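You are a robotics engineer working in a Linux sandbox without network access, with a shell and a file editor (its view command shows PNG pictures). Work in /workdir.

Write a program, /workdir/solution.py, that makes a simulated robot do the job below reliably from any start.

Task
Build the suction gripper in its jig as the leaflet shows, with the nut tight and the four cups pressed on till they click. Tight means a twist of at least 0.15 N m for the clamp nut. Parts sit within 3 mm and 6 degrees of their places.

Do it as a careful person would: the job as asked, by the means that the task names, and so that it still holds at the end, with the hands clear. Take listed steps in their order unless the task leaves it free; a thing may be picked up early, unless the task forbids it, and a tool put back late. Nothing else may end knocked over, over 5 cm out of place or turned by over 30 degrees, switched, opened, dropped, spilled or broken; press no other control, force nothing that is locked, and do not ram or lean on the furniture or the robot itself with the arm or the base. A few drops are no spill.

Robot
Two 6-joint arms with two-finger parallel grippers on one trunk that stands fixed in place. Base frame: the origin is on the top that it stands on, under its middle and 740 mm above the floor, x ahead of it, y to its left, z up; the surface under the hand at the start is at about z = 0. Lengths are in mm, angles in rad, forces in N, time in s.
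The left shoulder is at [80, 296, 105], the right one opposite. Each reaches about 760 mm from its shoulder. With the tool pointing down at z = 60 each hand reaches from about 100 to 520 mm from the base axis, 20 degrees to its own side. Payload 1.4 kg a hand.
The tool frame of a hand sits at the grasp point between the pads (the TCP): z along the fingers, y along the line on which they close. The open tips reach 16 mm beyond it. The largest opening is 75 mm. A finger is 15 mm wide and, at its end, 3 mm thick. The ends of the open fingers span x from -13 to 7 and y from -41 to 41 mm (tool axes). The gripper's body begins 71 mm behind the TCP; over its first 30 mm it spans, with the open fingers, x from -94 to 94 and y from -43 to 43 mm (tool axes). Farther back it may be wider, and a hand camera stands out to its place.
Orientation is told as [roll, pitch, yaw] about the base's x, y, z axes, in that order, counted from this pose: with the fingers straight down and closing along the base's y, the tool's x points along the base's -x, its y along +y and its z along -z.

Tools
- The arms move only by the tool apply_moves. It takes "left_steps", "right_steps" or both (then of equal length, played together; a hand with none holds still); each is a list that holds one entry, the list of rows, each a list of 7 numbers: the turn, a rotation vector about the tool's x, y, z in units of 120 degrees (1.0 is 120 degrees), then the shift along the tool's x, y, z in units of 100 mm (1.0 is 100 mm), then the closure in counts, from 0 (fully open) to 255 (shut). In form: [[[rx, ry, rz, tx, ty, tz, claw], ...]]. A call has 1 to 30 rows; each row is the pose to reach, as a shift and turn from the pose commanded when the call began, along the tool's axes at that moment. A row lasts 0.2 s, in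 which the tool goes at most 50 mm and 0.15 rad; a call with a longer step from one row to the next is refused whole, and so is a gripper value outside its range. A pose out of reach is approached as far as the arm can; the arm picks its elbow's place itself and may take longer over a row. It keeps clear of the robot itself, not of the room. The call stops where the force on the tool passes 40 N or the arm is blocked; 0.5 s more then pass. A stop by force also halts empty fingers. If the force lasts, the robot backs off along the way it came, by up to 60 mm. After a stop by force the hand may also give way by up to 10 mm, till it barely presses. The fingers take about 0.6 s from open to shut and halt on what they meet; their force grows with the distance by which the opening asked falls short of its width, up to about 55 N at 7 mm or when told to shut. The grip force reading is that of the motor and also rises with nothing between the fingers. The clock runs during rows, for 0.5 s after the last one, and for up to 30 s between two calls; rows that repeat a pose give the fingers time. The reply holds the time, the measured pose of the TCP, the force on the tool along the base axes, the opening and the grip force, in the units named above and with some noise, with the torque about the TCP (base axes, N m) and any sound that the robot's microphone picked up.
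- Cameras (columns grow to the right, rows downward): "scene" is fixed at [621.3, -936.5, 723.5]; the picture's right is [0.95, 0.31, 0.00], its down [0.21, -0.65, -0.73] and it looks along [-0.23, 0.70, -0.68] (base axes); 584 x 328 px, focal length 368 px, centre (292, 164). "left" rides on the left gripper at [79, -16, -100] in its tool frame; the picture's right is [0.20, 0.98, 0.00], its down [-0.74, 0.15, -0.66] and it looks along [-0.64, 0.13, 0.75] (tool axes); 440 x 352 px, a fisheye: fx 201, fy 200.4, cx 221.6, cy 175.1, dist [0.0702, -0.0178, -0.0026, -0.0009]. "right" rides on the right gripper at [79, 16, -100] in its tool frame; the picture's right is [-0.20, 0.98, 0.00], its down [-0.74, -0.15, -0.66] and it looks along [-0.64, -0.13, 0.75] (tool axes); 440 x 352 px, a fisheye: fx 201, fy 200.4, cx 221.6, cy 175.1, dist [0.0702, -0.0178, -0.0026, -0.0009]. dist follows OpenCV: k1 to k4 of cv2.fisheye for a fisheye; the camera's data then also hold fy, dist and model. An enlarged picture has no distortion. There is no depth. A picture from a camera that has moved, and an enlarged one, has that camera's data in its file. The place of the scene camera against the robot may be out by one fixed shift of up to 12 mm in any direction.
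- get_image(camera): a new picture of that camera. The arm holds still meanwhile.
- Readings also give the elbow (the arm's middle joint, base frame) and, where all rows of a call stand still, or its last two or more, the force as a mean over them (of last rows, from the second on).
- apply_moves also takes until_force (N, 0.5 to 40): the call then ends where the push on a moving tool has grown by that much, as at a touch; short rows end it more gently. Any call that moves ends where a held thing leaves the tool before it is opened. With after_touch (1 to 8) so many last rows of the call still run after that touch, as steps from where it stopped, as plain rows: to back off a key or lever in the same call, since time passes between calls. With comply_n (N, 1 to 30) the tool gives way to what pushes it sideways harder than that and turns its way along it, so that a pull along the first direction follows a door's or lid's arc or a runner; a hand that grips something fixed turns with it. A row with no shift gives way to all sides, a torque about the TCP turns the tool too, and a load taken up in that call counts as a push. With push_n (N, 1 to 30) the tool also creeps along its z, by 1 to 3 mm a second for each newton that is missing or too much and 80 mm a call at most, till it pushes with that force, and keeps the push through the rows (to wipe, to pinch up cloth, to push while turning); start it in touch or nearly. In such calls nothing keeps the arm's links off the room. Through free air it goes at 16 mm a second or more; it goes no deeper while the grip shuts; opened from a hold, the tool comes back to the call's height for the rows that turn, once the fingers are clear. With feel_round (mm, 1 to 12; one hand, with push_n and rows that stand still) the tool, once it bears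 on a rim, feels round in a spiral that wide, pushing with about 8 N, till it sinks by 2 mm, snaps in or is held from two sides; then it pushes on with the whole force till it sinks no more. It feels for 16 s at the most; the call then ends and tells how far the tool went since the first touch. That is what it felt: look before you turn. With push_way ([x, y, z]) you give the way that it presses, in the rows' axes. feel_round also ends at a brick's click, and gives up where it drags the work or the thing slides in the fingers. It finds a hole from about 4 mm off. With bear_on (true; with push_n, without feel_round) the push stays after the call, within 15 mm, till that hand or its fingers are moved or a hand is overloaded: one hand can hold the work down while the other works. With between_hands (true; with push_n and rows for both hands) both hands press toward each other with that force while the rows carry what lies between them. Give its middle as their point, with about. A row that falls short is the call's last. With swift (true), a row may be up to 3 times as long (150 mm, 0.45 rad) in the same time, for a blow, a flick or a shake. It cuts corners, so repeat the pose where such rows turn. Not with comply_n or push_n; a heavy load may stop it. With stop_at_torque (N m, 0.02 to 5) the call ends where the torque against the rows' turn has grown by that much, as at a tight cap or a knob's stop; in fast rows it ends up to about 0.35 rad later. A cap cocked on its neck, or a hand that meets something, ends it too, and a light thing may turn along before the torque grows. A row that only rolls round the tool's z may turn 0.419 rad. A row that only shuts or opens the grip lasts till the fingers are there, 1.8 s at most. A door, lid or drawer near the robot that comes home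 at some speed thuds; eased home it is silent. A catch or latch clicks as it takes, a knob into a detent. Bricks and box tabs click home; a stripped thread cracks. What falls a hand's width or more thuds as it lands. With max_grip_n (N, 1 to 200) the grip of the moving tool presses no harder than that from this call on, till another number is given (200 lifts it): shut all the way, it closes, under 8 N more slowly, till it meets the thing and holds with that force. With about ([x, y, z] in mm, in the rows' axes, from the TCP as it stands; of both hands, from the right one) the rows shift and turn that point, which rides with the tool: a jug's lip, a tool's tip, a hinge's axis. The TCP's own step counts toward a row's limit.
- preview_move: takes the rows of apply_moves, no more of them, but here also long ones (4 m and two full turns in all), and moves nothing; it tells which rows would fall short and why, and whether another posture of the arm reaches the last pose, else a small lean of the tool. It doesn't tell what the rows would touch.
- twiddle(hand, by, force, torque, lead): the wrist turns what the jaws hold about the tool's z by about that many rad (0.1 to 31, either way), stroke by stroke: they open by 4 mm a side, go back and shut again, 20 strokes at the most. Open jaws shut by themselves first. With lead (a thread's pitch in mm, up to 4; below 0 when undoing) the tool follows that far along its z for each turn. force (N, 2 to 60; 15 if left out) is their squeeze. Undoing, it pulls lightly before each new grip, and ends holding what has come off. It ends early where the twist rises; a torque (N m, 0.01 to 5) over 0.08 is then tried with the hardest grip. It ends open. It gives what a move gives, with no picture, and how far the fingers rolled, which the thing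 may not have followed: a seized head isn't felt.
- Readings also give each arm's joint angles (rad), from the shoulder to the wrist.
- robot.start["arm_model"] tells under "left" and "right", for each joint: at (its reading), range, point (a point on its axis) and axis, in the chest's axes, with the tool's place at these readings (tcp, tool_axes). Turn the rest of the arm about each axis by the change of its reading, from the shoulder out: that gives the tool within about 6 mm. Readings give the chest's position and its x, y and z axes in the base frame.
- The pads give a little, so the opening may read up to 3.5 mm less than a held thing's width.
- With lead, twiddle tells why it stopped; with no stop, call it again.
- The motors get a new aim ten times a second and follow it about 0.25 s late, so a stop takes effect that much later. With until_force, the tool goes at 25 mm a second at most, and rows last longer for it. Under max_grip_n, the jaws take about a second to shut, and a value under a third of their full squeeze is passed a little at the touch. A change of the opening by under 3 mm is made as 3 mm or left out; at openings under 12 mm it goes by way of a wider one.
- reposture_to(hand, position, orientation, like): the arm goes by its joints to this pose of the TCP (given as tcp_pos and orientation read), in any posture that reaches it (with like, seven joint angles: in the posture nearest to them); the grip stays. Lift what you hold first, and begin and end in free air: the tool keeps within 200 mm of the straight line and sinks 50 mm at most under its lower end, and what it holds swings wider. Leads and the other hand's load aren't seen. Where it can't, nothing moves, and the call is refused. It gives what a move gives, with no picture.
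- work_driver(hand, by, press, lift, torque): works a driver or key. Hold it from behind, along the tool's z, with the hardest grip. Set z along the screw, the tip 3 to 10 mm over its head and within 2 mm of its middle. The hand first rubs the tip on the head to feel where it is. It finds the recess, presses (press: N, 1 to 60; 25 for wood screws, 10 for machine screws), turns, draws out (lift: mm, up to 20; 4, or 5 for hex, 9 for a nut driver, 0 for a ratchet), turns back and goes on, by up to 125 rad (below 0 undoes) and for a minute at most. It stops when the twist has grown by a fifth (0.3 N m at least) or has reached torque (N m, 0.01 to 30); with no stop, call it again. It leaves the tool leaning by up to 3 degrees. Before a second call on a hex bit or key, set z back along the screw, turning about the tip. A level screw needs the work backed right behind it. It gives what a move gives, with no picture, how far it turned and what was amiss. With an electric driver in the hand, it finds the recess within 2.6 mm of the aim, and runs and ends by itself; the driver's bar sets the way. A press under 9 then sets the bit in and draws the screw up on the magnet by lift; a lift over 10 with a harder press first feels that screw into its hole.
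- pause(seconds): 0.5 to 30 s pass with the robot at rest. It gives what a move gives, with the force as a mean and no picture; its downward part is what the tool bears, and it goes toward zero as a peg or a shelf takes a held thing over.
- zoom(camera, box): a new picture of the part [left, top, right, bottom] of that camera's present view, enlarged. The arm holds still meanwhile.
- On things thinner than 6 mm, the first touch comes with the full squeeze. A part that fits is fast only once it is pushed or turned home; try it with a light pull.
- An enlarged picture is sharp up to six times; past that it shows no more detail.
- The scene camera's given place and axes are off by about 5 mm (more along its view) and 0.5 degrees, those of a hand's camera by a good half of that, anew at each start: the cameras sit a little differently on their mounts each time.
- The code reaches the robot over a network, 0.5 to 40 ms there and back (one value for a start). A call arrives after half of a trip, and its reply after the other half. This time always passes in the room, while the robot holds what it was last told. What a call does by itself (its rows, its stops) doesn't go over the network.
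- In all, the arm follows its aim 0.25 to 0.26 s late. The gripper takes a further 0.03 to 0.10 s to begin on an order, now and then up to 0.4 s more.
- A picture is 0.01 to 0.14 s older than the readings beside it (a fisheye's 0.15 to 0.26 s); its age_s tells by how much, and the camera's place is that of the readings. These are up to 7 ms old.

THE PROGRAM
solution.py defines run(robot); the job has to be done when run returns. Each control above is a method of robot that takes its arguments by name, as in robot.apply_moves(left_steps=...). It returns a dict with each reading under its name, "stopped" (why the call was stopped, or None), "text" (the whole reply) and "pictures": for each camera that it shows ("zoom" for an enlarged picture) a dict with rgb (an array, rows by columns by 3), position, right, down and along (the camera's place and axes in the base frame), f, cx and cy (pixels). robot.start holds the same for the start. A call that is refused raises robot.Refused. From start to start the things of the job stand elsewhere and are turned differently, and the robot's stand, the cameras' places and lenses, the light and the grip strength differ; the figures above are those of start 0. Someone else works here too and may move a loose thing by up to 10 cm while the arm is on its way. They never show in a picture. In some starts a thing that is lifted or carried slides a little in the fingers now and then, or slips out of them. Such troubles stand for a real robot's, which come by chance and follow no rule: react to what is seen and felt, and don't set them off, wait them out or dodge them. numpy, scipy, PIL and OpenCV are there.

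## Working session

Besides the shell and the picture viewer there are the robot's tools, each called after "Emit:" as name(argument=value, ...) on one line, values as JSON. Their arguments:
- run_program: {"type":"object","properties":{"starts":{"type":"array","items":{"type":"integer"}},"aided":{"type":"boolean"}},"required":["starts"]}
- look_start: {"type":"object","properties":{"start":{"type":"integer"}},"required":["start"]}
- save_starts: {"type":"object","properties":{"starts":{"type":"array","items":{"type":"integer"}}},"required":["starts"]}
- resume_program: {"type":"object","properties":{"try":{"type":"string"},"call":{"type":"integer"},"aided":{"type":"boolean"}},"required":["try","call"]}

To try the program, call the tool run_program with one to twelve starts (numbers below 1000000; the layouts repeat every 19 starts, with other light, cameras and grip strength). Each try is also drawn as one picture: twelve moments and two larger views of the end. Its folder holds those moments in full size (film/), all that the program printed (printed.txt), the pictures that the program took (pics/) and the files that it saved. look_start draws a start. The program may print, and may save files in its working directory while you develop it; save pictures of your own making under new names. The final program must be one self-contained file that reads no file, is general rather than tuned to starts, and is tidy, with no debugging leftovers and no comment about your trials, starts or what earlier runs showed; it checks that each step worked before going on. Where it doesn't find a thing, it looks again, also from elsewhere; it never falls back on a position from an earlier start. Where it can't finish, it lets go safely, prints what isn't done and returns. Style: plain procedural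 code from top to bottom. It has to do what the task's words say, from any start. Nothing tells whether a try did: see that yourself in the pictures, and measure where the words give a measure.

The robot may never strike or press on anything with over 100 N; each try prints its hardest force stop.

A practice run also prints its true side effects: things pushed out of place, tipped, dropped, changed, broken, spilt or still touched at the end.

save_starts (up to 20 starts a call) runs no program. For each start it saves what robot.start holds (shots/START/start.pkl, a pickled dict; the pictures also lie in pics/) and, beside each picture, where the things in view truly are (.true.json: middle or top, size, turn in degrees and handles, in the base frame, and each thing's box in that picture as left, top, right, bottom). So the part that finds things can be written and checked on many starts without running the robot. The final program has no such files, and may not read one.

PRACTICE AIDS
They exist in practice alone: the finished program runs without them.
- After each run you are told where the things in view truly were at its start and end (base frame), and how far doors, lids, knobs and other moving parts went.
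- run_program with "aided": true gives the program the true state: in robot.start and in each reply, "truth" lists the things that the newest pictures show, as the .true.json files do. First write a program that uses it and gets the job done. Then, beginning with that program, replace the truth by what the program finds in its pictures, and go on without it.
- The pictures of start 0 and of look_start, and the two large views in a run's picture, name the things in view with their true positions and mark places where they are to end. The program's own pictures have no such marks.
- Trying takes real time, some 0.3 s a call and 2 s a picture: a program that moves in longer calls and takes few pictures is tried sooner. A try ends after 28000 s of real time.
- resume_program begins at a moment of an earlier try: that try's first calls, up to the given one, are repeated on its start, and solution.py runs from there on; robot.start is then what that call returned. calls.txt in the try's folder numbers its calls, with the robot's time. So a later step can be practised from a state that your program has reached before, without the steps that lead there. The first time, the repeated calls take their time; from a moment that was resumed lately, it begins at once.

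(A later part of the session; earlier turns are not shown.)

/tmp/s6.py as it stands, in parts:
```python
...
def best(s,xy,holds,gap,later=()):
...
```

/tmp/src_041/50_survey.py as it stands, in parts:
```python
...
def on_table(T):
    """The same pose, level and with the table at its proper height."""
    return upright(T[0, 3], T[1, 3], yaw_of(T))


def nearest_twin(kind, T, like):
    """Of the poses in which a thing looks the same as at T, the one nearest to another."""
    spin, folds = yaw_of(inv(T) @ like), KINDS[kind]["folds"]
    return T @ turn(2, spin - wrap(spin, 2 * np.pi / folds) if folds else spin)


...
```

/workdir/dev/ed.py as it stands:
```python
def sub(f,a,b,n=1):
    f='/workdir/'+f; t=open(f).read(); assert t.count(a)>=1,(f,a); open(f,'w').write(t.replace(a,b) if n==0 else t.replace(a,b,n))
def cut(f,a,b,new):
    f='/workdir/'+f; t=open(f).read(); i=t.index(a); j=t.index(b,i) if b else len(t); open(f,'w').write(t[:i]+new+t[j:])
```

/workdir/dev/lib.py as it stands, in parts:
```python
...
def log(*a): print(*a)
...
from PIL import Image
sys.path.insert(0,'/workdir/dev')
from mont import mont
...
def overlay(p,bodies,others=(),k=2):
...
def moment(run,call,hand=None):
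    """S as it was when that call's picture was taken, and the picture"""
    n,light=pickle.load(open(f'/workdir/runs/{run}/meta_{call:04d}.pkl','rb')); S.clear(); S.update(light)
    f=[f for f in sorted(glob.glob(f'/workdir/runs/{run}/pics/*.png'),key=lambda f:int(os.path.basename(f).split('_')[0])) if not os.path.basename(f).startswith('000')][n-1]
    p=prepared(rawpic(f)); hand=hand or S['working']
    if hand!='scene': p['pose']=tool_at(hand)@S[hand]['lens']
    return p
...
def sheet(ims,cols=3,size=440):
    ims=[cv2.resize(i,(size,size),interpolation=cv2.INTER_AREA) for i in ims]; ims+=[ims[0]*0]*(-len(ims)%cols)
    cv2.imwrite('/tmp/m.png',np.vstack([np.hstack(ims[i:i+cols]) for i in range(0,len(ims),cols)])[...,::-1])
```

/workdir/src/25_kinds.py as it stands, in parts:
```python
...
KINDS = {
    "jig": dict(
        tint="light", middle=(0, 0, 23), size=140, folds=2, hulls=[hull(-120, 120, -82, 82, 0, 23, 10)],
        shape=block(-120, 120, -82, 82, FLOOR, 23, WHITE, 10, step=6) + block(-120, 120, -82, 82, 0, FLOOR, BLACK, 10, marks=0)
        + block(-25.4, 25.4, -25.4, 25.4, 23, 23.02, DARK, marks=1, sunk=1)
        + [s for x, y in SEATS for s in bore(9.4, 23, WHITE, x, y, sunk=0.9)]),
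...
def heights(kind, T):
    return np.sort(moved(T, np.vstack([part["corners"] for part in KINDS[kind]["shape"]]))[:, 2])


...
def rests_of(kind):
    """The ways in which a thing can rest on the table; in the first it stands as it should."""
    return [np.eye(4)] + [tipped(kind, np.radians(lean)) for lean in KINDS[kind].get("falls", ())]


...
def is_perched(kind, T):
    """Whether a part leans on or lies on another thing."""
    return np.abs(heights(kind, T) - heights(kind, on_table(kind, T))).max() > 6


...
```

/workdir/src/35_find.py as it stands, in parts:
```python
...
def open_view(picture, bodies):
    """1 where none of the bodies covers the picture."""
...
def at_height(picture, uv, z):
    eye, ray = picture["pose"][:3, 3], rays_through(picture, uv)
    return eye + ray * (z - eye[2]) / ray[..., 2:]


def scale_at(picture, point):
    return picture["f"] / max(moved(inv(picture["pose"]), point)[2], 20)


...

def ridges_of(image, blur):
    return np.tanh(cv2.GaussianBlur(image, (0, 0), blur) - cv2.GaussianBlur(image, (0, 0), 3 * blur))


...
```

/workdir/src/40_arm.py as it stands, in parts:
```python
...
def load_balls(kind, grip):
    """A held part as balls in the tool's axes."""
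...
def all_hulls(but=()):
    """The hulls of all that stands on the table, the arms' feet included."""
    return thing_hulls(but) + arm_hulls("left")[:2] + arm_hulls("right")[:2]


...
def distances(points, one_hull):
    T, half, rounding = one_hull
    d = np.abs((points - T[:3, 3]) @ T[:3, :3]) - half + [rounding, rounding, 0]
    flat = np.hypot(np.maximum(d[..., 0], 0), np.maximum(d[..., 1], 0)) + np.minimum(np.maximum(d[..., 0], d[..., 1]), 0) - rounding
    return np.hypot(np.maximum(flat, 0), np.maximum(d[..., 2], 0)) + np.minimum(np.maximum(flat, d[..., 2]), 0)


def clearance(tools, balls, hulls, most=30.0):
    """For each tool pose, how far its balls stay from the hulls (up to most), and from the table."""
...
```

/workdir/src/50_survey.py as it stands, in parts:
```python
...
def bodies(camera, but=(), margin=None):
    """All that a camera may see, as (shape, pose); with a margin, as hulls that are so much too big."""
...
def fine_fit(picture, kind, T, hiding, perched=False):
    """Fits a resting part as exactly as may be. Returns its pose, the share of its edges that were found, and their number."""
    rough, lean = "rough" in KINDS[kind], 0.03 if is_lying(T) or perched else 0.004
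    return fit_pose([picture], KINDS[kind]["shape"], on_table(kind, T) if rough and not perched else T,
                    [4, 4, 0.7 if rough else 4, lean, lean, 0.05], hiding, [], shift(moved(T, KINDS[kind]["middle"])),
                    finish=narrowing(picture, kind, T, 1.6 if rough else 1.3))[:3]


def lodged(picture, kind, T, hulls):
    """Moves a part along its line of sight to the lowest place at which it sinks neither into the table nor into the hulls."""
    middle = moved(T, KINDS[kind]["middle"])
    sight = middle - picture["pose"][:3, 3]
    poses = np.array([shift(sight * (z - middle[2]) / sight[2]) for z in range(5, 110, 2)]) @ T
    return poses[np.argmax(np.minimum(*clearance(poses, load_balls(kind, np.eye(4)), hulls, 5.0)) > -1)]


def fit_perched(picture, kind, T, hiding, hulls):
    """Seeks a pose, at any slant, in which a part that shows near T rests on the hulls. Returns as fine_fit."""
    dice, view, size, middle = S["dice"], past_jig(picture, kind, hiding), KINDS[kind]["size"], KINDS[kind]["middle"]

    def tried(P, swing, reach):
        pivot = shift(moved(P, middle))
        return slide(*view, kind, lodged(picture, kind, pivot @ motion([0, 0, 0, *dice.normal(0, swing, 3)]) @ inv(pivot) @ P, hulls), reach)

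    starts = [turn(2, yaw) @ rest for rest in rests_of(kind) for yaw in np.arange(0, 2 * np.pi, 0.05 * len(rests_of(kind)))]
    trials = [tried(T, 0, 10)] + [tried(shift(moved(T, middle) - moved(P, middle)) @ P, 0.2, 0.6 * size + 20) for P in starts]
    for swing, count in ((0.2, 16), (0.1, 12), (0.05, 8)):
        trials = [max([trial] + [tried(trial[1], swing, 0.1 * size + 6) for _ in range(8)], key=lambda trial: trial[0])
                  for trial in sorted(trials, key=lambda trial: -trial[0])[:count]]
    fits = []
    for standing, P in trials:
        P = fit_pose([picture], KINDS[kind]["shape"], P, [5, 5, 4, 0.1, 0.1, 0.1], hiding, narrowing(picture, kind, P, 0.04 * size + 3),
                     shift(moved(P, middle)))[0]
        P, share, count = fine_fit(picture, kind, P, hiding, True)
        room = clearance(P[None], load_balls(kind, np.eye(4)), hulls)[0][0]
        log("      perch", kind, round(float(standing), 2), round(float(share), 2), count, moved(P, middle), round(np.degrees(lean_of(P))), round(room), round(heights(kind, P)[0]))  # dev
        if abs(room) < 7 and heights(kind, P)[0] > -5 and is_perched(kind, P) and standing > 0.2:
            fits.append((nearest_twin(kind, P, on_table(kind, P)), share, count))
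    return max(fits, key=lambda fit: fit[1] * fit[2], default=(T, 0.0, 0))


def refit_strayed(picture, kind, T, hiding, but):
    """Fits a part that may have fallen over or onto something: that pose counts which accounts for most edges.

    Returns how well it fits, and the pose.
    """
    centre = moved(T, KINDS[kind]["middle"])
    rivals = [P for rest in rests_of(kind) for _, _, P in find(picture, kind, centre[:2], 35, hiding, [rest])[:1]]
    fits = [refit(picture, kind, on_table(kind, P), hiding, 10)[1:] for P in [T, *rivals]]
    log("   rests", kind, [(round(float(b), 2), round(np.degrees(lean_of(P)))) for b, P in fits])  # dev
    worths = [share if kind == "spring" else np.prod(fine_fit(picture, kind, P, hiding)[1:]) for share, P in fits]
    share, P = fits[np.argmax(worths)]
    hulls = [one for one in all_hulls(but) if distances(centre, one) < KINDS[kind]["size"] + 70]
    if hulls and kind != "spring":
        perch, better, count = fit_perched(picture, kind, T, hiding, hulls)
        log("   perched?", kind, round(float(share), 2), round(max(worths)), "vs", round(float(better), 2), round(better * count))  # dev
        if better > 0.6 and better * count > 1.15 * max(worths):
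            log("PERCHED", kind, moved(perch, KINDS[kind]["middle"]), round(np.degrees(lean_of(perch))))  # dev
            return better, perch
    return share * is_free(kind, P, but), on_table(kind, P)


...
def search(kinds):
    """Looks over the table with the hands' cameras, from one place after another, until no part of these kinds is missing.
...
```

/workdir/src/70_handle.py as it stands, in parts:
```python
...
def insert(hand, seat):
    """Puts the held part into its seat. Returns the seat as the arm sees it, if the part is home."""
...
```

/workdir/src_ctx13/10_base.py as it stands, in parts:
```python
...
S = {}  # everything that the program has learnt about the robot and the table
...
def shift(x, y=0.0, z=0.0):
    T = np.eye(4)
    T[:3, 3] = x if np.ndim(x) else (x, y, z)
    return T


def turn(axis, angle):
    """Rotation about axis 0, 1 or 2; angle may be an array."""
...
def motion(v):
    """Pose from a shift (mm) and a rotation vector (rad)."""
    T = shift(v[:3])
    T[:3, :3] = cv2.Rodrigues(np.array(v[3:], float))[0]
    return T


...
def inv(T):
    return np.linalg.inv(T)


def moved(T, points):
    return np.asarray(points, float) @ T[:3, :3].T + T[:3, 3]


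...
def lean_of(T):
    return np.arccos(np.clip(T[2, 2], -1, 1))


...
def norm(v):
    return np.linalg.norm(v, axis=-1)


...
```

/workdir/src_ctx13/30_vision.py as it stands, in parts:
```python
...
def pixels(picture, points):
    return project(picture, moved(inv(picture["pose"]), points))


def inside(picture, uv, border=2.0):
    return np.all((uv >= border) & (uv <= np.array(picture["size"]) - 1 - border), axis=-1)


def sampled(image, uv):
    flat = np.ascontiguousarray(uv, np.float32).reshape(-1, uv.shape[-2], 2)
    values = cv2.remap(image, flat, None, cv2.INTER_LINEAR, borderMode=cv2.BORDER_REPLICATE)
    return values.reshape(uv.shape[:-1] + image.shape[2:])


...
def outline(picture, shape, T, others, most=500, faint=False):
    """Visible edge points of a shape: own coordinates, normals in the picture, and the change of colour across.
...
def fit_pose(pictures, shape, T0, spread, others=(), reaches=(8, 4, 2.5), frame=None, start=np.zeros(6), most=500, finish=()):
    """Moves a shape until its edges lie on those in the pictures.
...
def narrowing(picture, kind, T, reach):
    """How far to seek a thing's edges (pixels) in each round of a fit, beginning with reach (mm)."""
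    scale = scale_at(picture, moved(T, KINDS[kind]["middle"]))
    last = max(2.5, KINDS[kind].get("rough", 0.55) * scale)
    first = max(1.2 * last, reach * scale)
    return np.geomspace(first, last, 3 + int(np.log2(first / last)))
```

View /tmp/m.png

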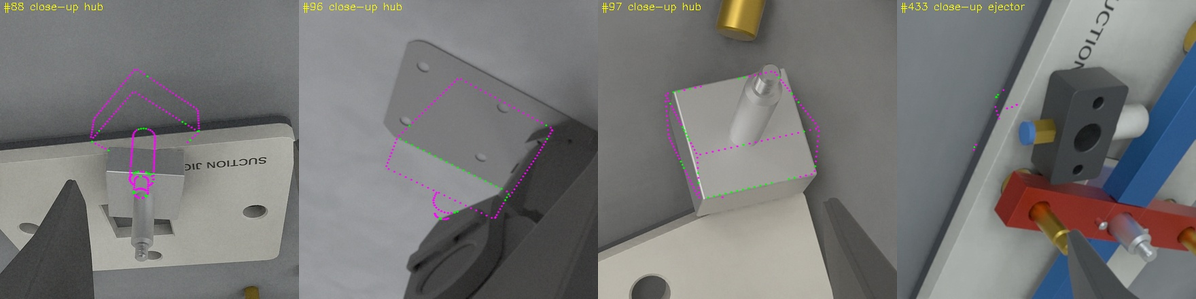

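```bash
cd /workdir && python3 - <<'EOF'
import sys; sys.path.insert(0,'/workdir/dev')
from ed import *
sub('src/35_find.py','''def ridges_of(image, blur):''','''def edge_maps(picture, hiding, cell):
    """For each of eight directions, how near each cell (so many pixels wide) is to an edge that no known body accounts for."""
    slopes = np.stack(np.gradient(cv2.GaussianBlur(picture["planes"] * np.float32([1, 0.5, 0.5]), (0, 0), 1.3), axis=(1, 0)), -1)
    known = np.zeros((8, *slopes.shape[:2]), np.float32)
    for shape, T in hiding:
        points, normal, _ = outline(picture, shape, T, hiding, faint=True) if any(len(part["edges"]) for part in shape) else [[]] * 3
        for point, n in zip(points, normal):
            ends = pixels(picture, moved(T, point)) + np.outer((-4, 4), [-n[1], n[0]]) * cell / 2
            for k in direction_of(n) + np.arange(-1, 2):
                cv2.line(known[k % 8], *ends.astype(int), 1, int(2.5 * cell))
    maps = []
    for a, accounted in zip(np.arange(8) * np.pi / 8, known):
        across, along = norm(slopes @ np.float32([np.cos(a), np.sin(a)])), norm(slopes @ np.float32([-np.sin(a), np.cos(a)]))
        edge = np.clip((across - 1.5 * along - 0.6 * cv2.GaussianBlur(across, (0, 0), 5) - 0.3) / 1.5, 0, 1 - 0.7 * accounted)
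        edge = cv2.dilate(cv2.GaussianBlur(edge, (0, 0), 1), np.ones((int(1.5 * cell) | 1,) * 2, np.uint8))
        maps.append(cv2.resize(cv2.GaussianBlur(edge, (0, 0), 0.7 * cell), None, fx=1 / cell, fy=1 / cell, interpolation=cv2.INTER_AREA))
    return np.array(maps)


def direction_of(normal):
    return np.round(np.arctan2(normal[..., 1], normal[..., 0]) * 8 / np.pi).astype(int) % 8


def slide_edges(picture, maps, cell, kind, T, reach):
    """Slides a thing's edges over edge maps by up to reach cells; returns how well they match at best, and the pose there."""
    points, normal, _ = outline(picture, KINDS[kind]["shape"], T, [], 60, True)
    wide, merit = np.pad(maps, ((0, 0), (reach, reach + 1), (reach, reach + 1))), np.zeros((2 * reach + 1,) * 2)
    for (u, v), k in zip(np.int32((pixels(picture, moved(T, points.reshape(-1, 3))) + 0.5) / cell), direction_of(normal)):
        merit += wide[k, v:v + 2 * reach + 1, u:u + 2 * reach + 1]
    row, column = np.unravel_index(merit.argmax(), merit.shape)
    middle = moved(T, KINDS[kind]["middle"])
    there = at_height(picture, pixels(picture, middle) + (np.array([column, row]) - reach) * cell, middle[2])
    return merit.max() / (len(points) + 20), shift(there - middle) @ T


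def ridges_of(image, blur):''')
cut('src/50_survey.py','def fit_perched(','def refit_strayed(','''def fit_perched(picture, kind, T, hiding, hulls):
    """Seeks a pose, at any slant, in which a part that shows near T rests on the hulls. Returns as fine_fit."""
    dice, size, middle, rests = S["dice"], KINDS[kind]["size"], KINDS[kind]["middle"], rests_of(kind)
    cell = max((1.3 + size / 60) * scale_at(picture, moved(T, middle)), 2)
    maps = edge_maps(picture, hiding, cell)

    def tried(P, swing, reach):
        pivot = shift(moved(P, middle))
        P = pivot @ motion([0, 0, 0, *dice.normal(0, swing, 3)]) @ inv(pivot) @ P
        return slide_edges(picture, maps, cell, kind, lodged(picture, kind, P, hulls), reach)

    starts = [shift(moved(T, middle) - moved(P, middle)) @ P for rest in rests for P in turn(2, np.arange(0, 6.28, 0.07 * len(rests))) @ rest]
    trials = [tried(T, 0, 4)] + [tried(P, swing, 25) for P in starts for swing in (0, 0.15, 0.3)]
    for swing, count in ((0.15, 30), (0.1, 16), (0.05, 8)):
        trials = [max([trial] + [tried(trial[1], k * swing, 5) for k in (0, 0.5, 0.5, 1, 1, 1)], key=lambda trial: trial[0])
                  for trial in sorted(trials, key=lambda trial: -trial[0])[:count]]
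    fits = []
    for standing, P in trials:
        P = fit_pose([picture], KINDS[kind]["shape"], P, [5, 5, 4, 0.1, 0.1, 0.1], hiding, [], shift(moved(P, middle)), most=150,
                     finish=narrowing(picture, kind, P, 0.02 * size + 3))[0]
        P, share, count = fine_fit(picture, kind, P, hiding, True)
        room = clearance(P[None], load_balls(kind, np.eye(4)), hulls)[0][0]
        log("      perch", kind, round(float(standing), 2), round(float(share), 2), count, moved(P, middle), round(np.degrees(lean_of(P))), round(room), round(heights(kind, P)[0]))  # dev
        if abs(room) < 7 and heights(kind, P)[0] > -5 and is_perched(kind, P):
            fits.append((nearest_twin(kind, P, on_table(kind, P)), share, count))
    return max(fits, key=lambda fit: fit[1] * fit[2], default=(T, 0.0, 0))


''')
EOF
cat > dev/t_perchfit.py <<'EOF'
exec(open('/workdir/dev/lib.py').read())
from multiprocessing import Pool
CASES=[('049_start229','hub',(275,-125,45)),('049_start241','hub',(334,-252,45)),('049_start236','hub',(298,-46,32)),('049_start227','ejector',(299,-207,36)),('049_start230','short arm',(239,-230,28)),('049_start233','hub',(477,-60,34))]
def cases():
    out=[]
    for run,kind,mid in CASES:
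        L=open(f'/workdir/runs/{run}/log.txt').read().splitlines(); i=max(k for k,l in enumerate(L) if 'DROP' in l); n=0
        for l in L[i:]:
            m=re.search(r'#(\d+) +close-up '+kind,l)
            if m and n<5:
                p=moment(run,int(m[1])); uv=pixels(p,np.array(mid,float))
                if inside(p,uv,90) and sampled(open_view(p,[b for b in bodies(S['working']) if b[0][0]['colour'][0]==45]),uv[None])[0]>.5: out.append((run,int(m[1]),kind,mid)); n+=1
    return out
def one(c):
    global log
    run,call,kind,mid=c; Ls=[]; log=lambda *a: Ls.append(a)
    p=moment(run,call); S['things']=[t for t in S['things'] if not(t['kind']==kind and t['state']=='loose')]; hid=bodies(S['working']); t=time.time()
    T=shift(at_height(p,np.array(p['size'])/2.,30)-KINDS[kind]['middle'])
    hulls=[o for o in all_hulls() if distances(T[:3,3],o)<KINDS[kind]['size']+70]
    P,share,count=fit_perched(p,kind,T,hid,hulls); best=max(Ls,key=lambda a:a[3]*a[4])
    return '%s #%d %s err %.0f share %.2f n %d lean %.0f px %.1f %.0fs | best %s'%(run[-3:],call,kind,norm(moved(P,KINDS[kind]['middle'])-mid),share,count,np.degrees(lean_of(P)),scale_at(p,mid),time.time()-t,' '.join(str(np.round(a,2 if np.ndim(a)==0 else 0)) for a in best[2:])),overlay(p,[(KINDS[kind]['shape'],P)],hid)
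if __name__=='__main__':
    R=Pool(2).map(one,cases(),1)
    for r in R: print(r[0])
    sheet([r[1] for r in R],7,180)
EOF
python3 dev/t_perchfit.py
```

```text
229 #88 hub err 14 share 0.91 n 244 lean 0 px 2.2 4s | best 0.47 0.91 244 [ 285. -135.   45.] 0 0 23
229 #89 hub err 14 share 0.86 n 234 lean 1 px 3.1 5s | best 0.52 0.86 234 [ 285. -135.   45.] 1 0 23
229 #93 hub err 14 share 0.86 n 214 lean 1 px 2.6 4s | best 0.54 0.86 214 [ 284. -135.   44.] 1 -2 22
229 #101 hub err 13 share 0.85 n 211 lean 1 px 2.7 5s | best 0.41 0.85 211 [ 283. -136.   44.] 1 -1 22
229 #111 hub err 14 share 1.00 n 45 lean 2 px 2.4 4s | best 0.52 1.0 45 [ 284. -136.   44.] 2 -1 22
241 #101 hub err 17 share 0.68 n 144 lean 0 px 2.6 5s | best 0.35 0.68 144 [ 337. -235.   43.] 0 -2 21
241 #108 hub err 18 share 0.64 n 151 lean 0 px 2.5 4s | best 0.43 0.64 151 [ 336. -234.   45.] 0 0 23
241 #111 hub err 18 share 0.45 n 91 lean 30 px 2.6 5s | best 0.32 0.44 94 [ 345. -240.   47.] 14 -2 19
241 #115 hub err 18 share 0.84 n 213 lean 1 px 3.4 5s | best 0.52 0.84 213 [ 335. -234.   43.] 1 -2 21
241 #116 hub err 18 share 0.86 n 221 lean 1 px 2.6 4s | best 0.48 0.86 221 [ 335. -234.   43.] 1 -2 21
236 #97 hub err 65 share 0.29 n 65 lean 18 px 3.5 5s | best 0.27 0.29 65 [274. -44.  92.] 18 0 61
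236 #98 hub err 46 share 0.40 n 46 lean 104 px 2.7 4s | best 0.27 0.4 46 [254. -36.  40.] 104 -3 11
236 #102 hub err 62 share 0.29 n 79 lean 15 px 3.0 5s | best 0.3 0.29 79 [277. -53.  90.] 15 -1 60
236 #103 hub err 65 share 0.35 n 93 lean 14 px 2.3 5s | best 0.27 0.35 93 [282. -61.  94.] 14 2 67
236 #110 hub err 8 share 0.38 n 61 lean 116 px 2.0 5s | best 0.25 0.39 107 [286. -54.  46.] 24 -15 12
227 #433 ejector err 7 share 0.97 n 163 lean 0 px 3.0 6s | best 0.47 0.97 163 [ 299. -214.   36.] 0 -1 22
227 #437 ejector err 6 share 0.90 n 161 lean 0 px 3.1 6s | best 0.45 0.9 161 [ 298. -213.   35.] 0 -2 21
227 #448 ejector err 6 share 0.98 n 108 lean 0 px 2.9 5s | best 0.37 0.98 108 [ 299. -213.   35.] 0 -2 21
227 #475 ejector err 6 share 0.93 n 122 lean 0 px 2.9 6s | best 0.4 0.93 122 [ 298. -213.   36.] 0 -1 22
227 #492 ejector err 8 share 0.86 n 102 lean 0 px 2.9 6s | best 0.37 0.86 102 [ 301. -215.   36.] 0 -1 21
230 #287 short arm err 12 share 0.58 n 149 lean 12 px 2.0 6s | best 0.49 0.58 149 [ 247. -221.   28.] 12 -1 1
230 #288 short arm err 13 share 0.59 n 150 lean 12 px 1.7 5s | best 0.43 0.59 150 [ 247. -221.   27.] 12 -2 0
230 #291 short arm err 7 share 0.57 n 150 lean 21 px 2.5 5s | best 0.47 0.57 150 [ 244. -226.   31.] 21 5 -2
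230 #292 short arm err 8 share 0.60 n 143 lean 12 px 1.3 5s | best 0.45 0.6 143 [ 245. -225.   25.] 12 -2 -2
230 #296 short arm err 17 share 0.49 n 100 lean 10 px 1.6 5s | best 0.39 0.61 156 [ 239. -230.   36.] 19 11 2
233 #104 hub err 30 share 0.52 n 93 lean 85 px 1.8 5s | best 0.46 0.56 92 [484. -36.  30.] 82 10 -2
233 #111 hub err 45 share 0.43 n 116 lean 19 px 2.5 4s | best 0.39 0.43 116 [514. -35.  37.] 19 -3 5
233 #112 hub err 49 share 0.51 n 98 lean 135 px 2.0 5s | best 0.41 0.51 98 [510. -30.  55.] 135 5 19
233 #120 hub err 52 share 0.43 n 102 lean 17 px 2.4 4s | best 0.38 0.43 105 [517. -26.  42.] 1 -8 19
233 #143 hub err 48 share 0.42 n 121 lean 18 px 3.3 5s | best 0.41 0.42 121 [514. -33.  48.] 18 -3 16
```

```bash
cd /workdir && ls && wc -l src/* && ls runs 2>/dev/null | tail -3; cat build.py
```

```text
build.py
dev
mont.py
pics
runs
shots
solution.py
src
src_ctx13
start0
   134 src/10_base.py
    72 src/20_shapes.py
   150 src/25_kinds.py
   174 src/30_vision.py
   227 src/35_find.py
   396 src/40_arm.py
   503 src/50_survey.py
   186 src/60_plan.py
   423 src/70_handle.py
    65 src/75_fasten.py
   118 src/80_job.py
  2448 total
049_start236
049_start241
049_start249
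import glob,sys,re
mode=sys.argv[1] if len(sys.argv)>1 else 'dev'
text=''.join(open(f).read() for f in sorted(glob.glob('/workdir/src/*.py')))
if mode=='final':
    text=''.join(l for l in text.splitlines(True) if not l.rstrip().endswith('# dev'))
else:
    text+=open('/workdir/dev/debug.py').read()
    for f in sys.argv[2:]: text+='\n\n'+open(f).read()
compile(text,'solution.py','exec')
open('/workdir/solution.py','w').write(text)
print(len(text.splitlines()),'lines')
```

```bash
cd /workdir && cat src/10_base.py src/20_shapes.py src/25_kinds.py
```

```text
import contextlib
import itertools
import re

import cv2
import numpy as np
from scipy import ndimage
from scipy.optimize import least_squares
from scipy.spatial.transform import Rotation

HANDS = ("left", "right")
S = {}  # everything that the program has learnt about the robot and the table


# ---------------------------------------------------------------- geometry

def shift(x, y=0.0, z=0.0):
    T = np.eye(4)
    T[:3, 3] = x if np.ndim(x) else (x, y, z)
    return T


def turn(axis, angle):
    """Rotation about axis 0, 1 or 2; angle may be an array."""
    angle = np.asarray(angle, float)
    T = np.zeros(angle.shape + (4, 4))
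    i, j = (axis + 1) % 3, (axis + 2) % 3
    T[..., axis, axis] = T[..., 3, 3] = 1
    T[..., i, i] = T[..., j, j] = np.cos(angle)
    T[..., j, i] = np.sin(angle)
    T[..., i, j] = -np.sin(angle)
    return T


def motion(v):
    """Pose from a shift (mm) and a rotation vector (rad)."""
    T = shift(v[:3])
    T[:3, :3] = cv2.Rodrigues(np.array(v[3:], float))[0]
    return T


def vector(T):
    return np.r_[T[:3, 3], Rotation.from_matrix(T[:3, :3]).as_rotvec()]


def inv(T):
    return np.linalg.inv(T)


def moved(T, points):
    return np.asarray(points, float) @ T[:3, :3].T + T[:3, 3]


def upright(x, y, yaw=0.0, z=0.0):
    return shift(x, y, z) @ turn(2, yaw)


def yaw_of(T):
    return np.arctan2(-T[0, 1], T[1, 1])


def lean_of(T):
    return np.arccos(np.clip(T[2, 2], -1, 1))


def wrap(angle, period=2 * np.pi):
    return (angle + period / 2) % period - period / 2


def norm(v):
    return np.linalg.norm(v, axis=-1)


def unit(v):
    return v / (norm(v)[..., None] + 1e-12)


def between(A, B, part):
    """The pose that lies this part of the straight way from A to B."""
    return A @ motion(part * vector(inv(A) @ B))


# -------------------------------------------------------------- kinematics

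DOWN = np.diag([-1.0, 1.0, -1.0, 1.0])
AXES = (2, 1, 1, 1, 0, 2)
LINKS = ((20, 0, 0), (0, 0, 264), (-60, 0, 245), (0, 0, 74), (0, 0, 0), (44, 0, 166.2))
Q_LOW = np.array([-2.5, -1.5, 0.45, -1.50, -1.45, -1.99])
Q_HIGH = np.array([2.5, 2.0, 2.95, 1.50, 1.45, 1.99])


def link_frames(hand, q):
    """The frame at the far end of each link; the last one is the tool's."""
    q = np.asarray(q, float)
    T, frames = shift(S[hand]["base"]), []
    for j in range(6):
        T = T @ turn(AXES[j], q[..., j]) @ shift(*LINKS[j])
        frames.append(T)
    return frames


def forward(hand, q):
    return link_frames(hand, q)[-1]


def inverse(hand, T):
    """Joint angles for a tool pose, or for many; NaN where it is too far."""
    R = T[..., :3, :3]
    wrist = T[..., :3, 3] - R @ np.array(LINKS[5]) - S[hand]["base"]
    swing = np.arctan2(wrist[..., 1], wrist[..., 0])
    M = turn(2, -swing)[..., :3, :3] @ R
    pitch = np.arctan2(M[..., 0, 2], M[..., 2, 2]) % (2 * np.pi)
    r = np.hypot(wrist[..., 0], wrist[..., 1]) - LINKS[0][0] - LINKS[3][2] * np.sin(pitch)
    z = wrist[..., 2] - LINKS[3][2] * np.cos(pitch)
    upper, fore = LINKS[1][2], np.hypot(LINKS[2][0], LINKS[2][2])
    with np.errstate(invalid="ignore"):
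        bend = np.arccos((r * r + z * z - upper ** 2 - fore ** 2) / (2 * upper * fore))
    shoulder = np.arctan2(r, z) - np.arctan2(fore * np.sin(bend), upper + fore * np.cos(bend))
    elbow = bend + np.arctan2(-LINKS[2][0], LINKS[2][2])
    return np.stack([swing, shoulder, elbow, pitch - shoulder - elbow,
                     -np.arcsin(np.clip(M[..., 1, 2], -1, 1)),
                     np.arctan2(M[..., 1, 0], M[..., 1, 1])], -1)


def in_range(q, margin=0.0):
    return np.all((q >= Q_LOW + margin) & (q <= Q_HIGH - margin), axis=-1)


def jacobian(hand, q):
    """Shift (mm) and turn (rad) of the TCP in base axes for each rad of a joint."""
    frames = [shift(S[hand]["base"])] + link_frames(hand, q)
    axes = np.array([frames[j + 1][:3, AXES[j]] for j in range(6)])
    levers = np.array([frames[6][:3, 3] - frames[j][:3, 3] for j in range(6)])
    return np.vstack([np.cross(axes, levers).T, axes.T])


# ------------------------------------------------------------------ shapes
# A shape is a list of convex solids, each with the colour it has in soft light.

WHITE, TABLE, BLACK, STEEL = (165, 165, 158), (78, 80, 82), (30, 30, 31), (135, 136, 137)
BRASS, ORANGE, BLUE, RED = (115, 85, 20), (150, 72, 22), (15, 55, 115), (112, 16, 12)
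FINGER, DARK, GREEN, LIME = (45, 45, 45), (60, 60, 60), (35, 85, 50), (125, 145, 15)


def solid(low, high, colour, frame=np.eye(4), step=2.5, marks=3, sunk=0.0, sharp=True):
    """The solid between two anticlockwise rings of corners, with points along its edges.

    marks says which edges count: none (0), those of the lower ring (1), or all (3).
    sunk says how much lower they truly lie, as at the foot of a chamfer. Unless they are sharp, they show only in silhouette.
    """
    low, high = moved(frame, low), moved(frame, high)
    n = len(low)
    nxt = np.roll(np.arange(n), -1)
    sides = unit(np.cross(high[nxt] - low, high - low[nxt]))
    caps = [unit(np.cross(ring - ring.mean(0), ring[nxt] - ring.mean(0)).sum(0)) for ring in (low, high)]
    normals = np.vstack([sides, -caps[0], caps[1]])
    corners = np.vstack([low, high])
    edges = []
    for i in range(n):
        for a, b, face in ((low[i], low[nxt[i]], n), (high[i], high[nxt[i]], n + 1), (low[i], high[i], (i - 1) % n))[:marks]:
            count = max(1, round(norm(b - a) / step))
            edges += [np.r_[a + (b - a) * (k + 0.5) / count, unit(b - a), normals[i], normals[face], sunk]
                      for k in range(count)]
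    middle = (corners.min(0) + corners.max(0)) / 2
    return dict(normals=normals, offsets=(corners @ normals.T).max(0), corners=corners, middle=middle,
                radius=norm(corners - middle).max(), colour=np.array(colour, float), sharp=sharp,
                edges=np.array(edges).reshape(-1, 13))


def placed(shape, T):
    """A shape moved into other axes."""
    R = T[:3, :3].T
    return [dict(part, normals=part["normals"] @ R, offsets=part["offsets"] + part["normals"] @ R @ T[:3, 3],
                 corners=moved(T, part["corners"]), middle=moved(T, part["middle"]),
                 edges=np.c_[moved(T, part["edges"][:, :3]), (part["edges"][:, 3:12].reshape(-1, 3) @ R).reshape(-1, 9),
                             part["edges"][:, 12]])
            for part in shape]


def ring(radius, z, x=0.0, y=0.0, n=28):
    a = (np.arange(n) + 0.5) * 2 * np.pi / n
    return np.c_[x + radius * np.cos(a), y + radius * np.sin(a), np.full(n, float(z))]


def oblong(x0, x1, y0, y1, z, rounding=0.0):
    points = []
    for k, (x, y) in enumerate(((x1, y1), (x0, y1), (x0, y0), (x1, y0))):
        centre = np.array([x, y]) - rounding * np.sign([x - (x0 + x1) / 2, y - (y0 + y1) / 2])
        for a in (k + np.linspace(0, 1, 4 if rounding else 1)) * np.pi / 2:
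            points.append([*(centre + rounding * np.array([np.cos(a), np.sin(a)])), z])
    return np.array(points)


def block(x0, x1, y0, y1, z0, z1, colour, rounding=0.0, **more):
    return [solid(oblong(x0, x1, y0, y1, z0, rounding), oblong(x0, x1, y0, y1, z1, rounding), colour, **more)]


def turned(profile, colour, x=0.0, y=0.0, n=28, **more):
    """A round body from its (radius, height) profile."""
    return [solid(ring(r0, z0, x, y, n), ring(r1, z1, x, y, n), colour, **more)
            for (r0, z0), (r1, z1) in zip(profile, profile[1:]) if z1 > z0]


def bore(radius, z, colour, x=0.0, y=0.0, shade=0.4, sunk=0.0):
    """The mouth of a hole, as a dark disc."""
    return turned([(radius, z), (radius, z + 0.02)], shade * np.array(colour), x, y, n=20, marks=1, step=1.5, sunk=sunk)


def across(profile, colour, z, n=20):
    """A round body that lies along x at height z."""
    return turned(profile, colour, n=n, frame=shift(0, 0, z) @ turn(1, np.pi / 2))


def hull(x0, x1, y0, y1, z0, z1, rounding=0.0, frame=np.eye(4)):
    """A box with rounded upright edges, for keeping clear of: its pose, half sizes and rounding."""
    low, high = np.array([x0, y0, z0], float), np.array([x1, y1, z1], float)
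    return frame @ shift((low + high) / 2), (high - low) / 2, rounding


def drum(radius, z0, z1, frame=np.eye(4)):
    return hull(-radius, radius, -radius, radius, z0, z1, radius, frame)


def filled(hulls, margin=0.0):
    """Hulls as a shape that can hide other things."""
    return [s for T, (x, y, z), rounding in hulls
            for s in block(-x - margin, x + margin, -y - margin, y + margin, -z - margin, z + margin, FINGER,
                           0.9 * rounding, frame=T, marks=0)]


def fingers(gap):
    """Both fingers in the tool's axes, from their back edge, front edge, recess and thickness at each depth."""
    shape = []
    for side in (1, -1):
        cuts = [oblong(back, front, *sorted((side * (gap / 2 + recess), side * (gap / 2 + thick))), z)
                for z, back, front, recess, thick in FINGER_CUTS]
        shape += [solid(low, high, FINGER, step=1.5, marks=3 * (k < 3)) for k, (high, low) in enumerate(zip(cuts, cuts[1:]))]
    return shape + block(-94, 10, -70, 70, -101, -64, FINGER, marks=0)


FINGER_CUTS = ((16, 1, 5.5, 0, 1.5), (13.5, -7, 7, 0, 2), (-12, -28, 7, 0, 6.5), (-42, -45, 7, 1.8, 19), (-64, -58, 7, 2, 30))
SEATS = ((95, 0), (-95, 0), (0, 60), (0, -60))
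FLOOR = 10.5  # height of the bottom of the jig's holes
SHEET = shift(0, -96, 0) @ turn(0, 1.082)  # the leaflet's face on its stand
PRINT = ((-197, 52, 274, 293, 6), (-190, -112, 195, 236, 4), (-88, -12, 195, 236, 2), (15, 88, 195, 236, 2), (115, 188, 195, 243, 2),
         (120, 183, 217, 243, 4), (-188, -112, 102, 140, 2), (-180, -125, 117, 150, 4), (-66, -39, 124, 149, 9), (-98, -15, 93, 126, 4),
         (3, 82, 93, 120, 4), (115, 188, 102, 145, 3), (-182, -120, 15, 60, 3), (-72, 18, 16, 62, 8), (76, 180, 5, 75, 5),
         (78, 175, 32, 47, 5))  # the patches of ink on it: left, right, bottom, top, darkness
COIL = np.array([[7 * np.cos(2 * np.pi * t), 7 * np.sin(2 * np.pi * t), 1 + 5.5 * np.clip(t, 0, 4)] for t in np.arange(-0.5, 5, 0.05)])
MAST = shift(0, 0, 85) @ turn(1, -0.3)

# tint: the map in which a kind stands out; middle: a point well inside it; size: its radius seen from above;
# folds: how often it fits onto itself in one turn (0 for a round thing); rough: how blurred its outline is (mm);
# falls: the leans (degrees) at which it may come to rest if it falls over.
KINDS = {
    "jig": dict(
        tint="light", middle=(0, 0, 23), size=140, folds=2, hulls=[hull(-120, 120, -82, 82, 0, 23, 10)],
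        shape=block(-120, 120, -82, 82, FLOOR, 23, WHITE, 10, step=6) + block(-120, 120, -82, 82, 0, FLOOR, BLACK, 10, marks=0)
        + block(-25.4, 25.4, -25.4, 25.4, 23, 23.02, DARK, marks=1, sunk=1)
        + [s for x, y in SEATS for s in bore(9.4, 23, WHITE, x, y, sunk=0.9)]),
    "leaflet": dict(hulls=[hull(-210, 210, 0, 300, -120, 0, frame=SHEET)], shape=block(-210, 210, 0, 297, -1, 0, WHITE, frame=SHEET, step=8)),
    "wall": dict(hulls=[hull(-2000, 2000, 0, 900, -800, 1500)], shape=[]),
    "tray": dict(
        tint="green", middle=(0, 0, 20), size=60, folds=4, rough=1.6, hulls=[hull(-52, 52, -52, 52, 0, 26, 14), drum(36, 0, 72)],
        shape=block(-47.7, 47.7, -47.7, 47.7, 0, 23, GREEN, 8, step=4, sharp=False)
        + turned([(33.8 * np.sin(a), 35.3 - 33.8 * np.cos(a)) for a in np.linspace(0.9, 2.9, 6)], LIME, n=16, step=8, sharp=False)),
    "mast": dict(
        tint="light", middle=(0, 0, 30), size=55, folds=0,
        hulls=[drum(60, 0, 42), drum(45, 0, 110), drum(30, 0, 900, MAST)], shape=turned([(55, 0), (55, 38)], STEEL)),
    "hub": dict(
        tint="light", middle=(0, 0, 22), size=35, folds=4, falls=(90, 114.5), hulls=[hull(-25, 25, -25, 25, 0, 22), drum(7, 0, 69)],
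        shape=block(-24.9, 24.9, -24.9, 24.9, 0.4, 21.7, STEEL)
        + turned([(7, 21.7), (7, 57.5), (4.6, 58.4), (4, 58.4), (4, 67.7), (3, 69)], STEEL, step=1.5)),
    "stem": dict(
        tint="brass", middle=(0, 0, 16), size=9, folds=0, falls=(90, 96), hulls=[drum(9, 0, 22), drum(5, 0, 71)],
        shape=turned([(8.2, 0), (9, 0.8), (9, 21.9), (5, 21.9), (5, 61.4), (4, 62.4), (4, 69.9), (2.9, 71)], BRASS, step=1.5)),
    "long arm": dict(
        tint="blue", middle=(0, 0, 12), size=110, folds=2, hulls=[hull(-110, 110, -12, 12, 0, 16)],
        shape=block(-110, -12.5, -12, 12, 0, 16, BLUE) + block(12.5, 110, -12, 12, 0, 16, BLUE)
        + block(-12.5, 12.5, -12, 12, 0, 8, BLUE) + bore(7.9, 8, BLUE) + bore(5.7, 16, BLUE, 95) + bore(5.7, 16, BLUE, -95)),
    "short arm": dict(
        tint="red", middle=(0, 0, 12), size=76, folds=2, hulls=[hull(-12, 12, -75, 75, 0, 16), hull(-3, 3, -20, 20, 0, 22)],
        shape=block(-12, 12, -75, -12.5, 0, 16, RED) + block(-12, 12, 12.5, 75, 0, 16, RED)
        + block(-12, 12, -12.5, 12.5, 8, 16, RED) + bore(7.9, 16, RED) + bore(5.7, 16, RED, 0, 60) + bore(5.7, 16, RED, 0, -60)
        + [s for y in (17, -17) for s in turned([(2.5, 16), (2.5, 22)], STEEL, 0, y, n=10, marks=0)]),
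    "ejector": dict(
        tint="dark", middle=(0, 0, 14), size=30, folds=1, hulls=[hull(-15, 15, -24, 24, 0, 22), hull(-29, 38, -8, 8, 3, 19)],
        shape=block(-14.9, 14.9, -24, 24, 0, 22, BLACK, 3) + across([(5, 15), (5, 17)], STEEL, 11)
        + across([(7, 17), (8, 18), (8, 36.9), (7, 37.9)], WHITE, 11)
        + across([(5.5, -26), (5.5, -15)], BRASS, 11) + across([(5.5, -29), (5.5, -26)], BLUE, 11)
        + bore(7.5, 22, BLACK) + bore(3, 22, BLACK, 0, 17) + bore(3, 22, BLACK, 0, -17)),
    "nut": dict(
        tint="brass", middle=(0, 0, 12), size=15, folds=0, rough=1.3, falls=(90, 180), hulls=[drum(15, 0, 18)],
        shape=turned([(7.4, 0), (7.4, 5), (15.05, 5), (15.05, 17), (14.1, 18)], BRASS, step=1.5)
        + bore(4.3, 18, BRASS, sunk=0.7) + bore(4.3, -0.02, BRASS, sunk=-0.7)),
    "spring": dict(
        tint="busy", middle=(0, 0, 12), size=8, folds=0, rough=1.0, falls=(90,), hulls=[drum(8, 0, 24)],
        shape=turned([(7.8, 0.5), (7.8, 23.3)], STEEL, step=1.5) + bore(6, 23.3, STEEL, shade=0.6)),
    "cup": dict(
        tint="orange", middle=(0, 0, 22), size=20, folds=0, falls=(67, 79, 180), hulls=[drum(20, 10, 31), drum(10, 0, 31)],
        shape=turned([(10, 0), (10, 10), (17, 14.6), (17, 15.2), (11.3, 20), (20, 30), (20, 30.8)], ORANGE, step=1.5, sharp=False)),
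}


def heights(kind, T):
    return np.sort(moved(T, np.vstack([part["corners"] for part in KINDS[kind]["shape"]]))[:, 2])


def tipped(kind, lean):
    """A thing's pose when it touches the table and leans toward x."""
    return shift(0, 0, -heights(kind, turn(1, lean))[0]) @ turn(1, lean)


def rests_of(kind):
    """The ways in which a thing can rest on the table; in the first it stands as it should."""
    return [np.eye(4)] + [tipped(kind, np.radians(lean)) for lean in KINDS[kind].get("falls", ())]


def rest_of(kind, T):
    return min(rests_of(kind), key=lambda rest: abs(lean_of(rest) - lean_of(T)))


def is_lying(T):
    return 0.4 < lean_of(T) < 2.8


def on_table(kind, T):
    """The nearest pose in which a thing rests on the table."""
    rest = rest_of(kind, T)
    return upright(T[0, 3], T[1, 3], np.arctan2(T[1, 2], T[0, 2]) if is_lying(rest) else yaw_of(T)) @ rest


def is_perched(kind, T):
    """Whether a part leans on or lies on another thing."""
    return np.abs(heights(kind, T) - heights(kind, on_table(kind, T))).max() > 6


def at_rest(kind, T):
    return T if is_perched(kind, T) else on_table(kind, T)


def twins(kind, T):
    """All the poses in which a part is the same as at T."""
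    folds = KINDS[kind]["folds"] or 24
    return T @ turn(2, np.arange(folds) * 2 * np.pi / folds)


def nearest_twin(kind, T, like):
    """Of the poses in which a thing looks the same as at T, the one nearest to another."""
    spin, folds = yaw_of(inv(T) @ like), KINDS[kind]["folds"]
    return T @ turn(2, spin - wrap(spin, 2 * np.pi / folds) if folds else spin)


def corners_of(kind, T):
    signs = np.array(list(itertools.product((-1, 1), repeat=3)))
    return np.vstack([moved(T @ frame, signs * half) for frame, half, _ in KINDS[kind]["hulls"]])
```

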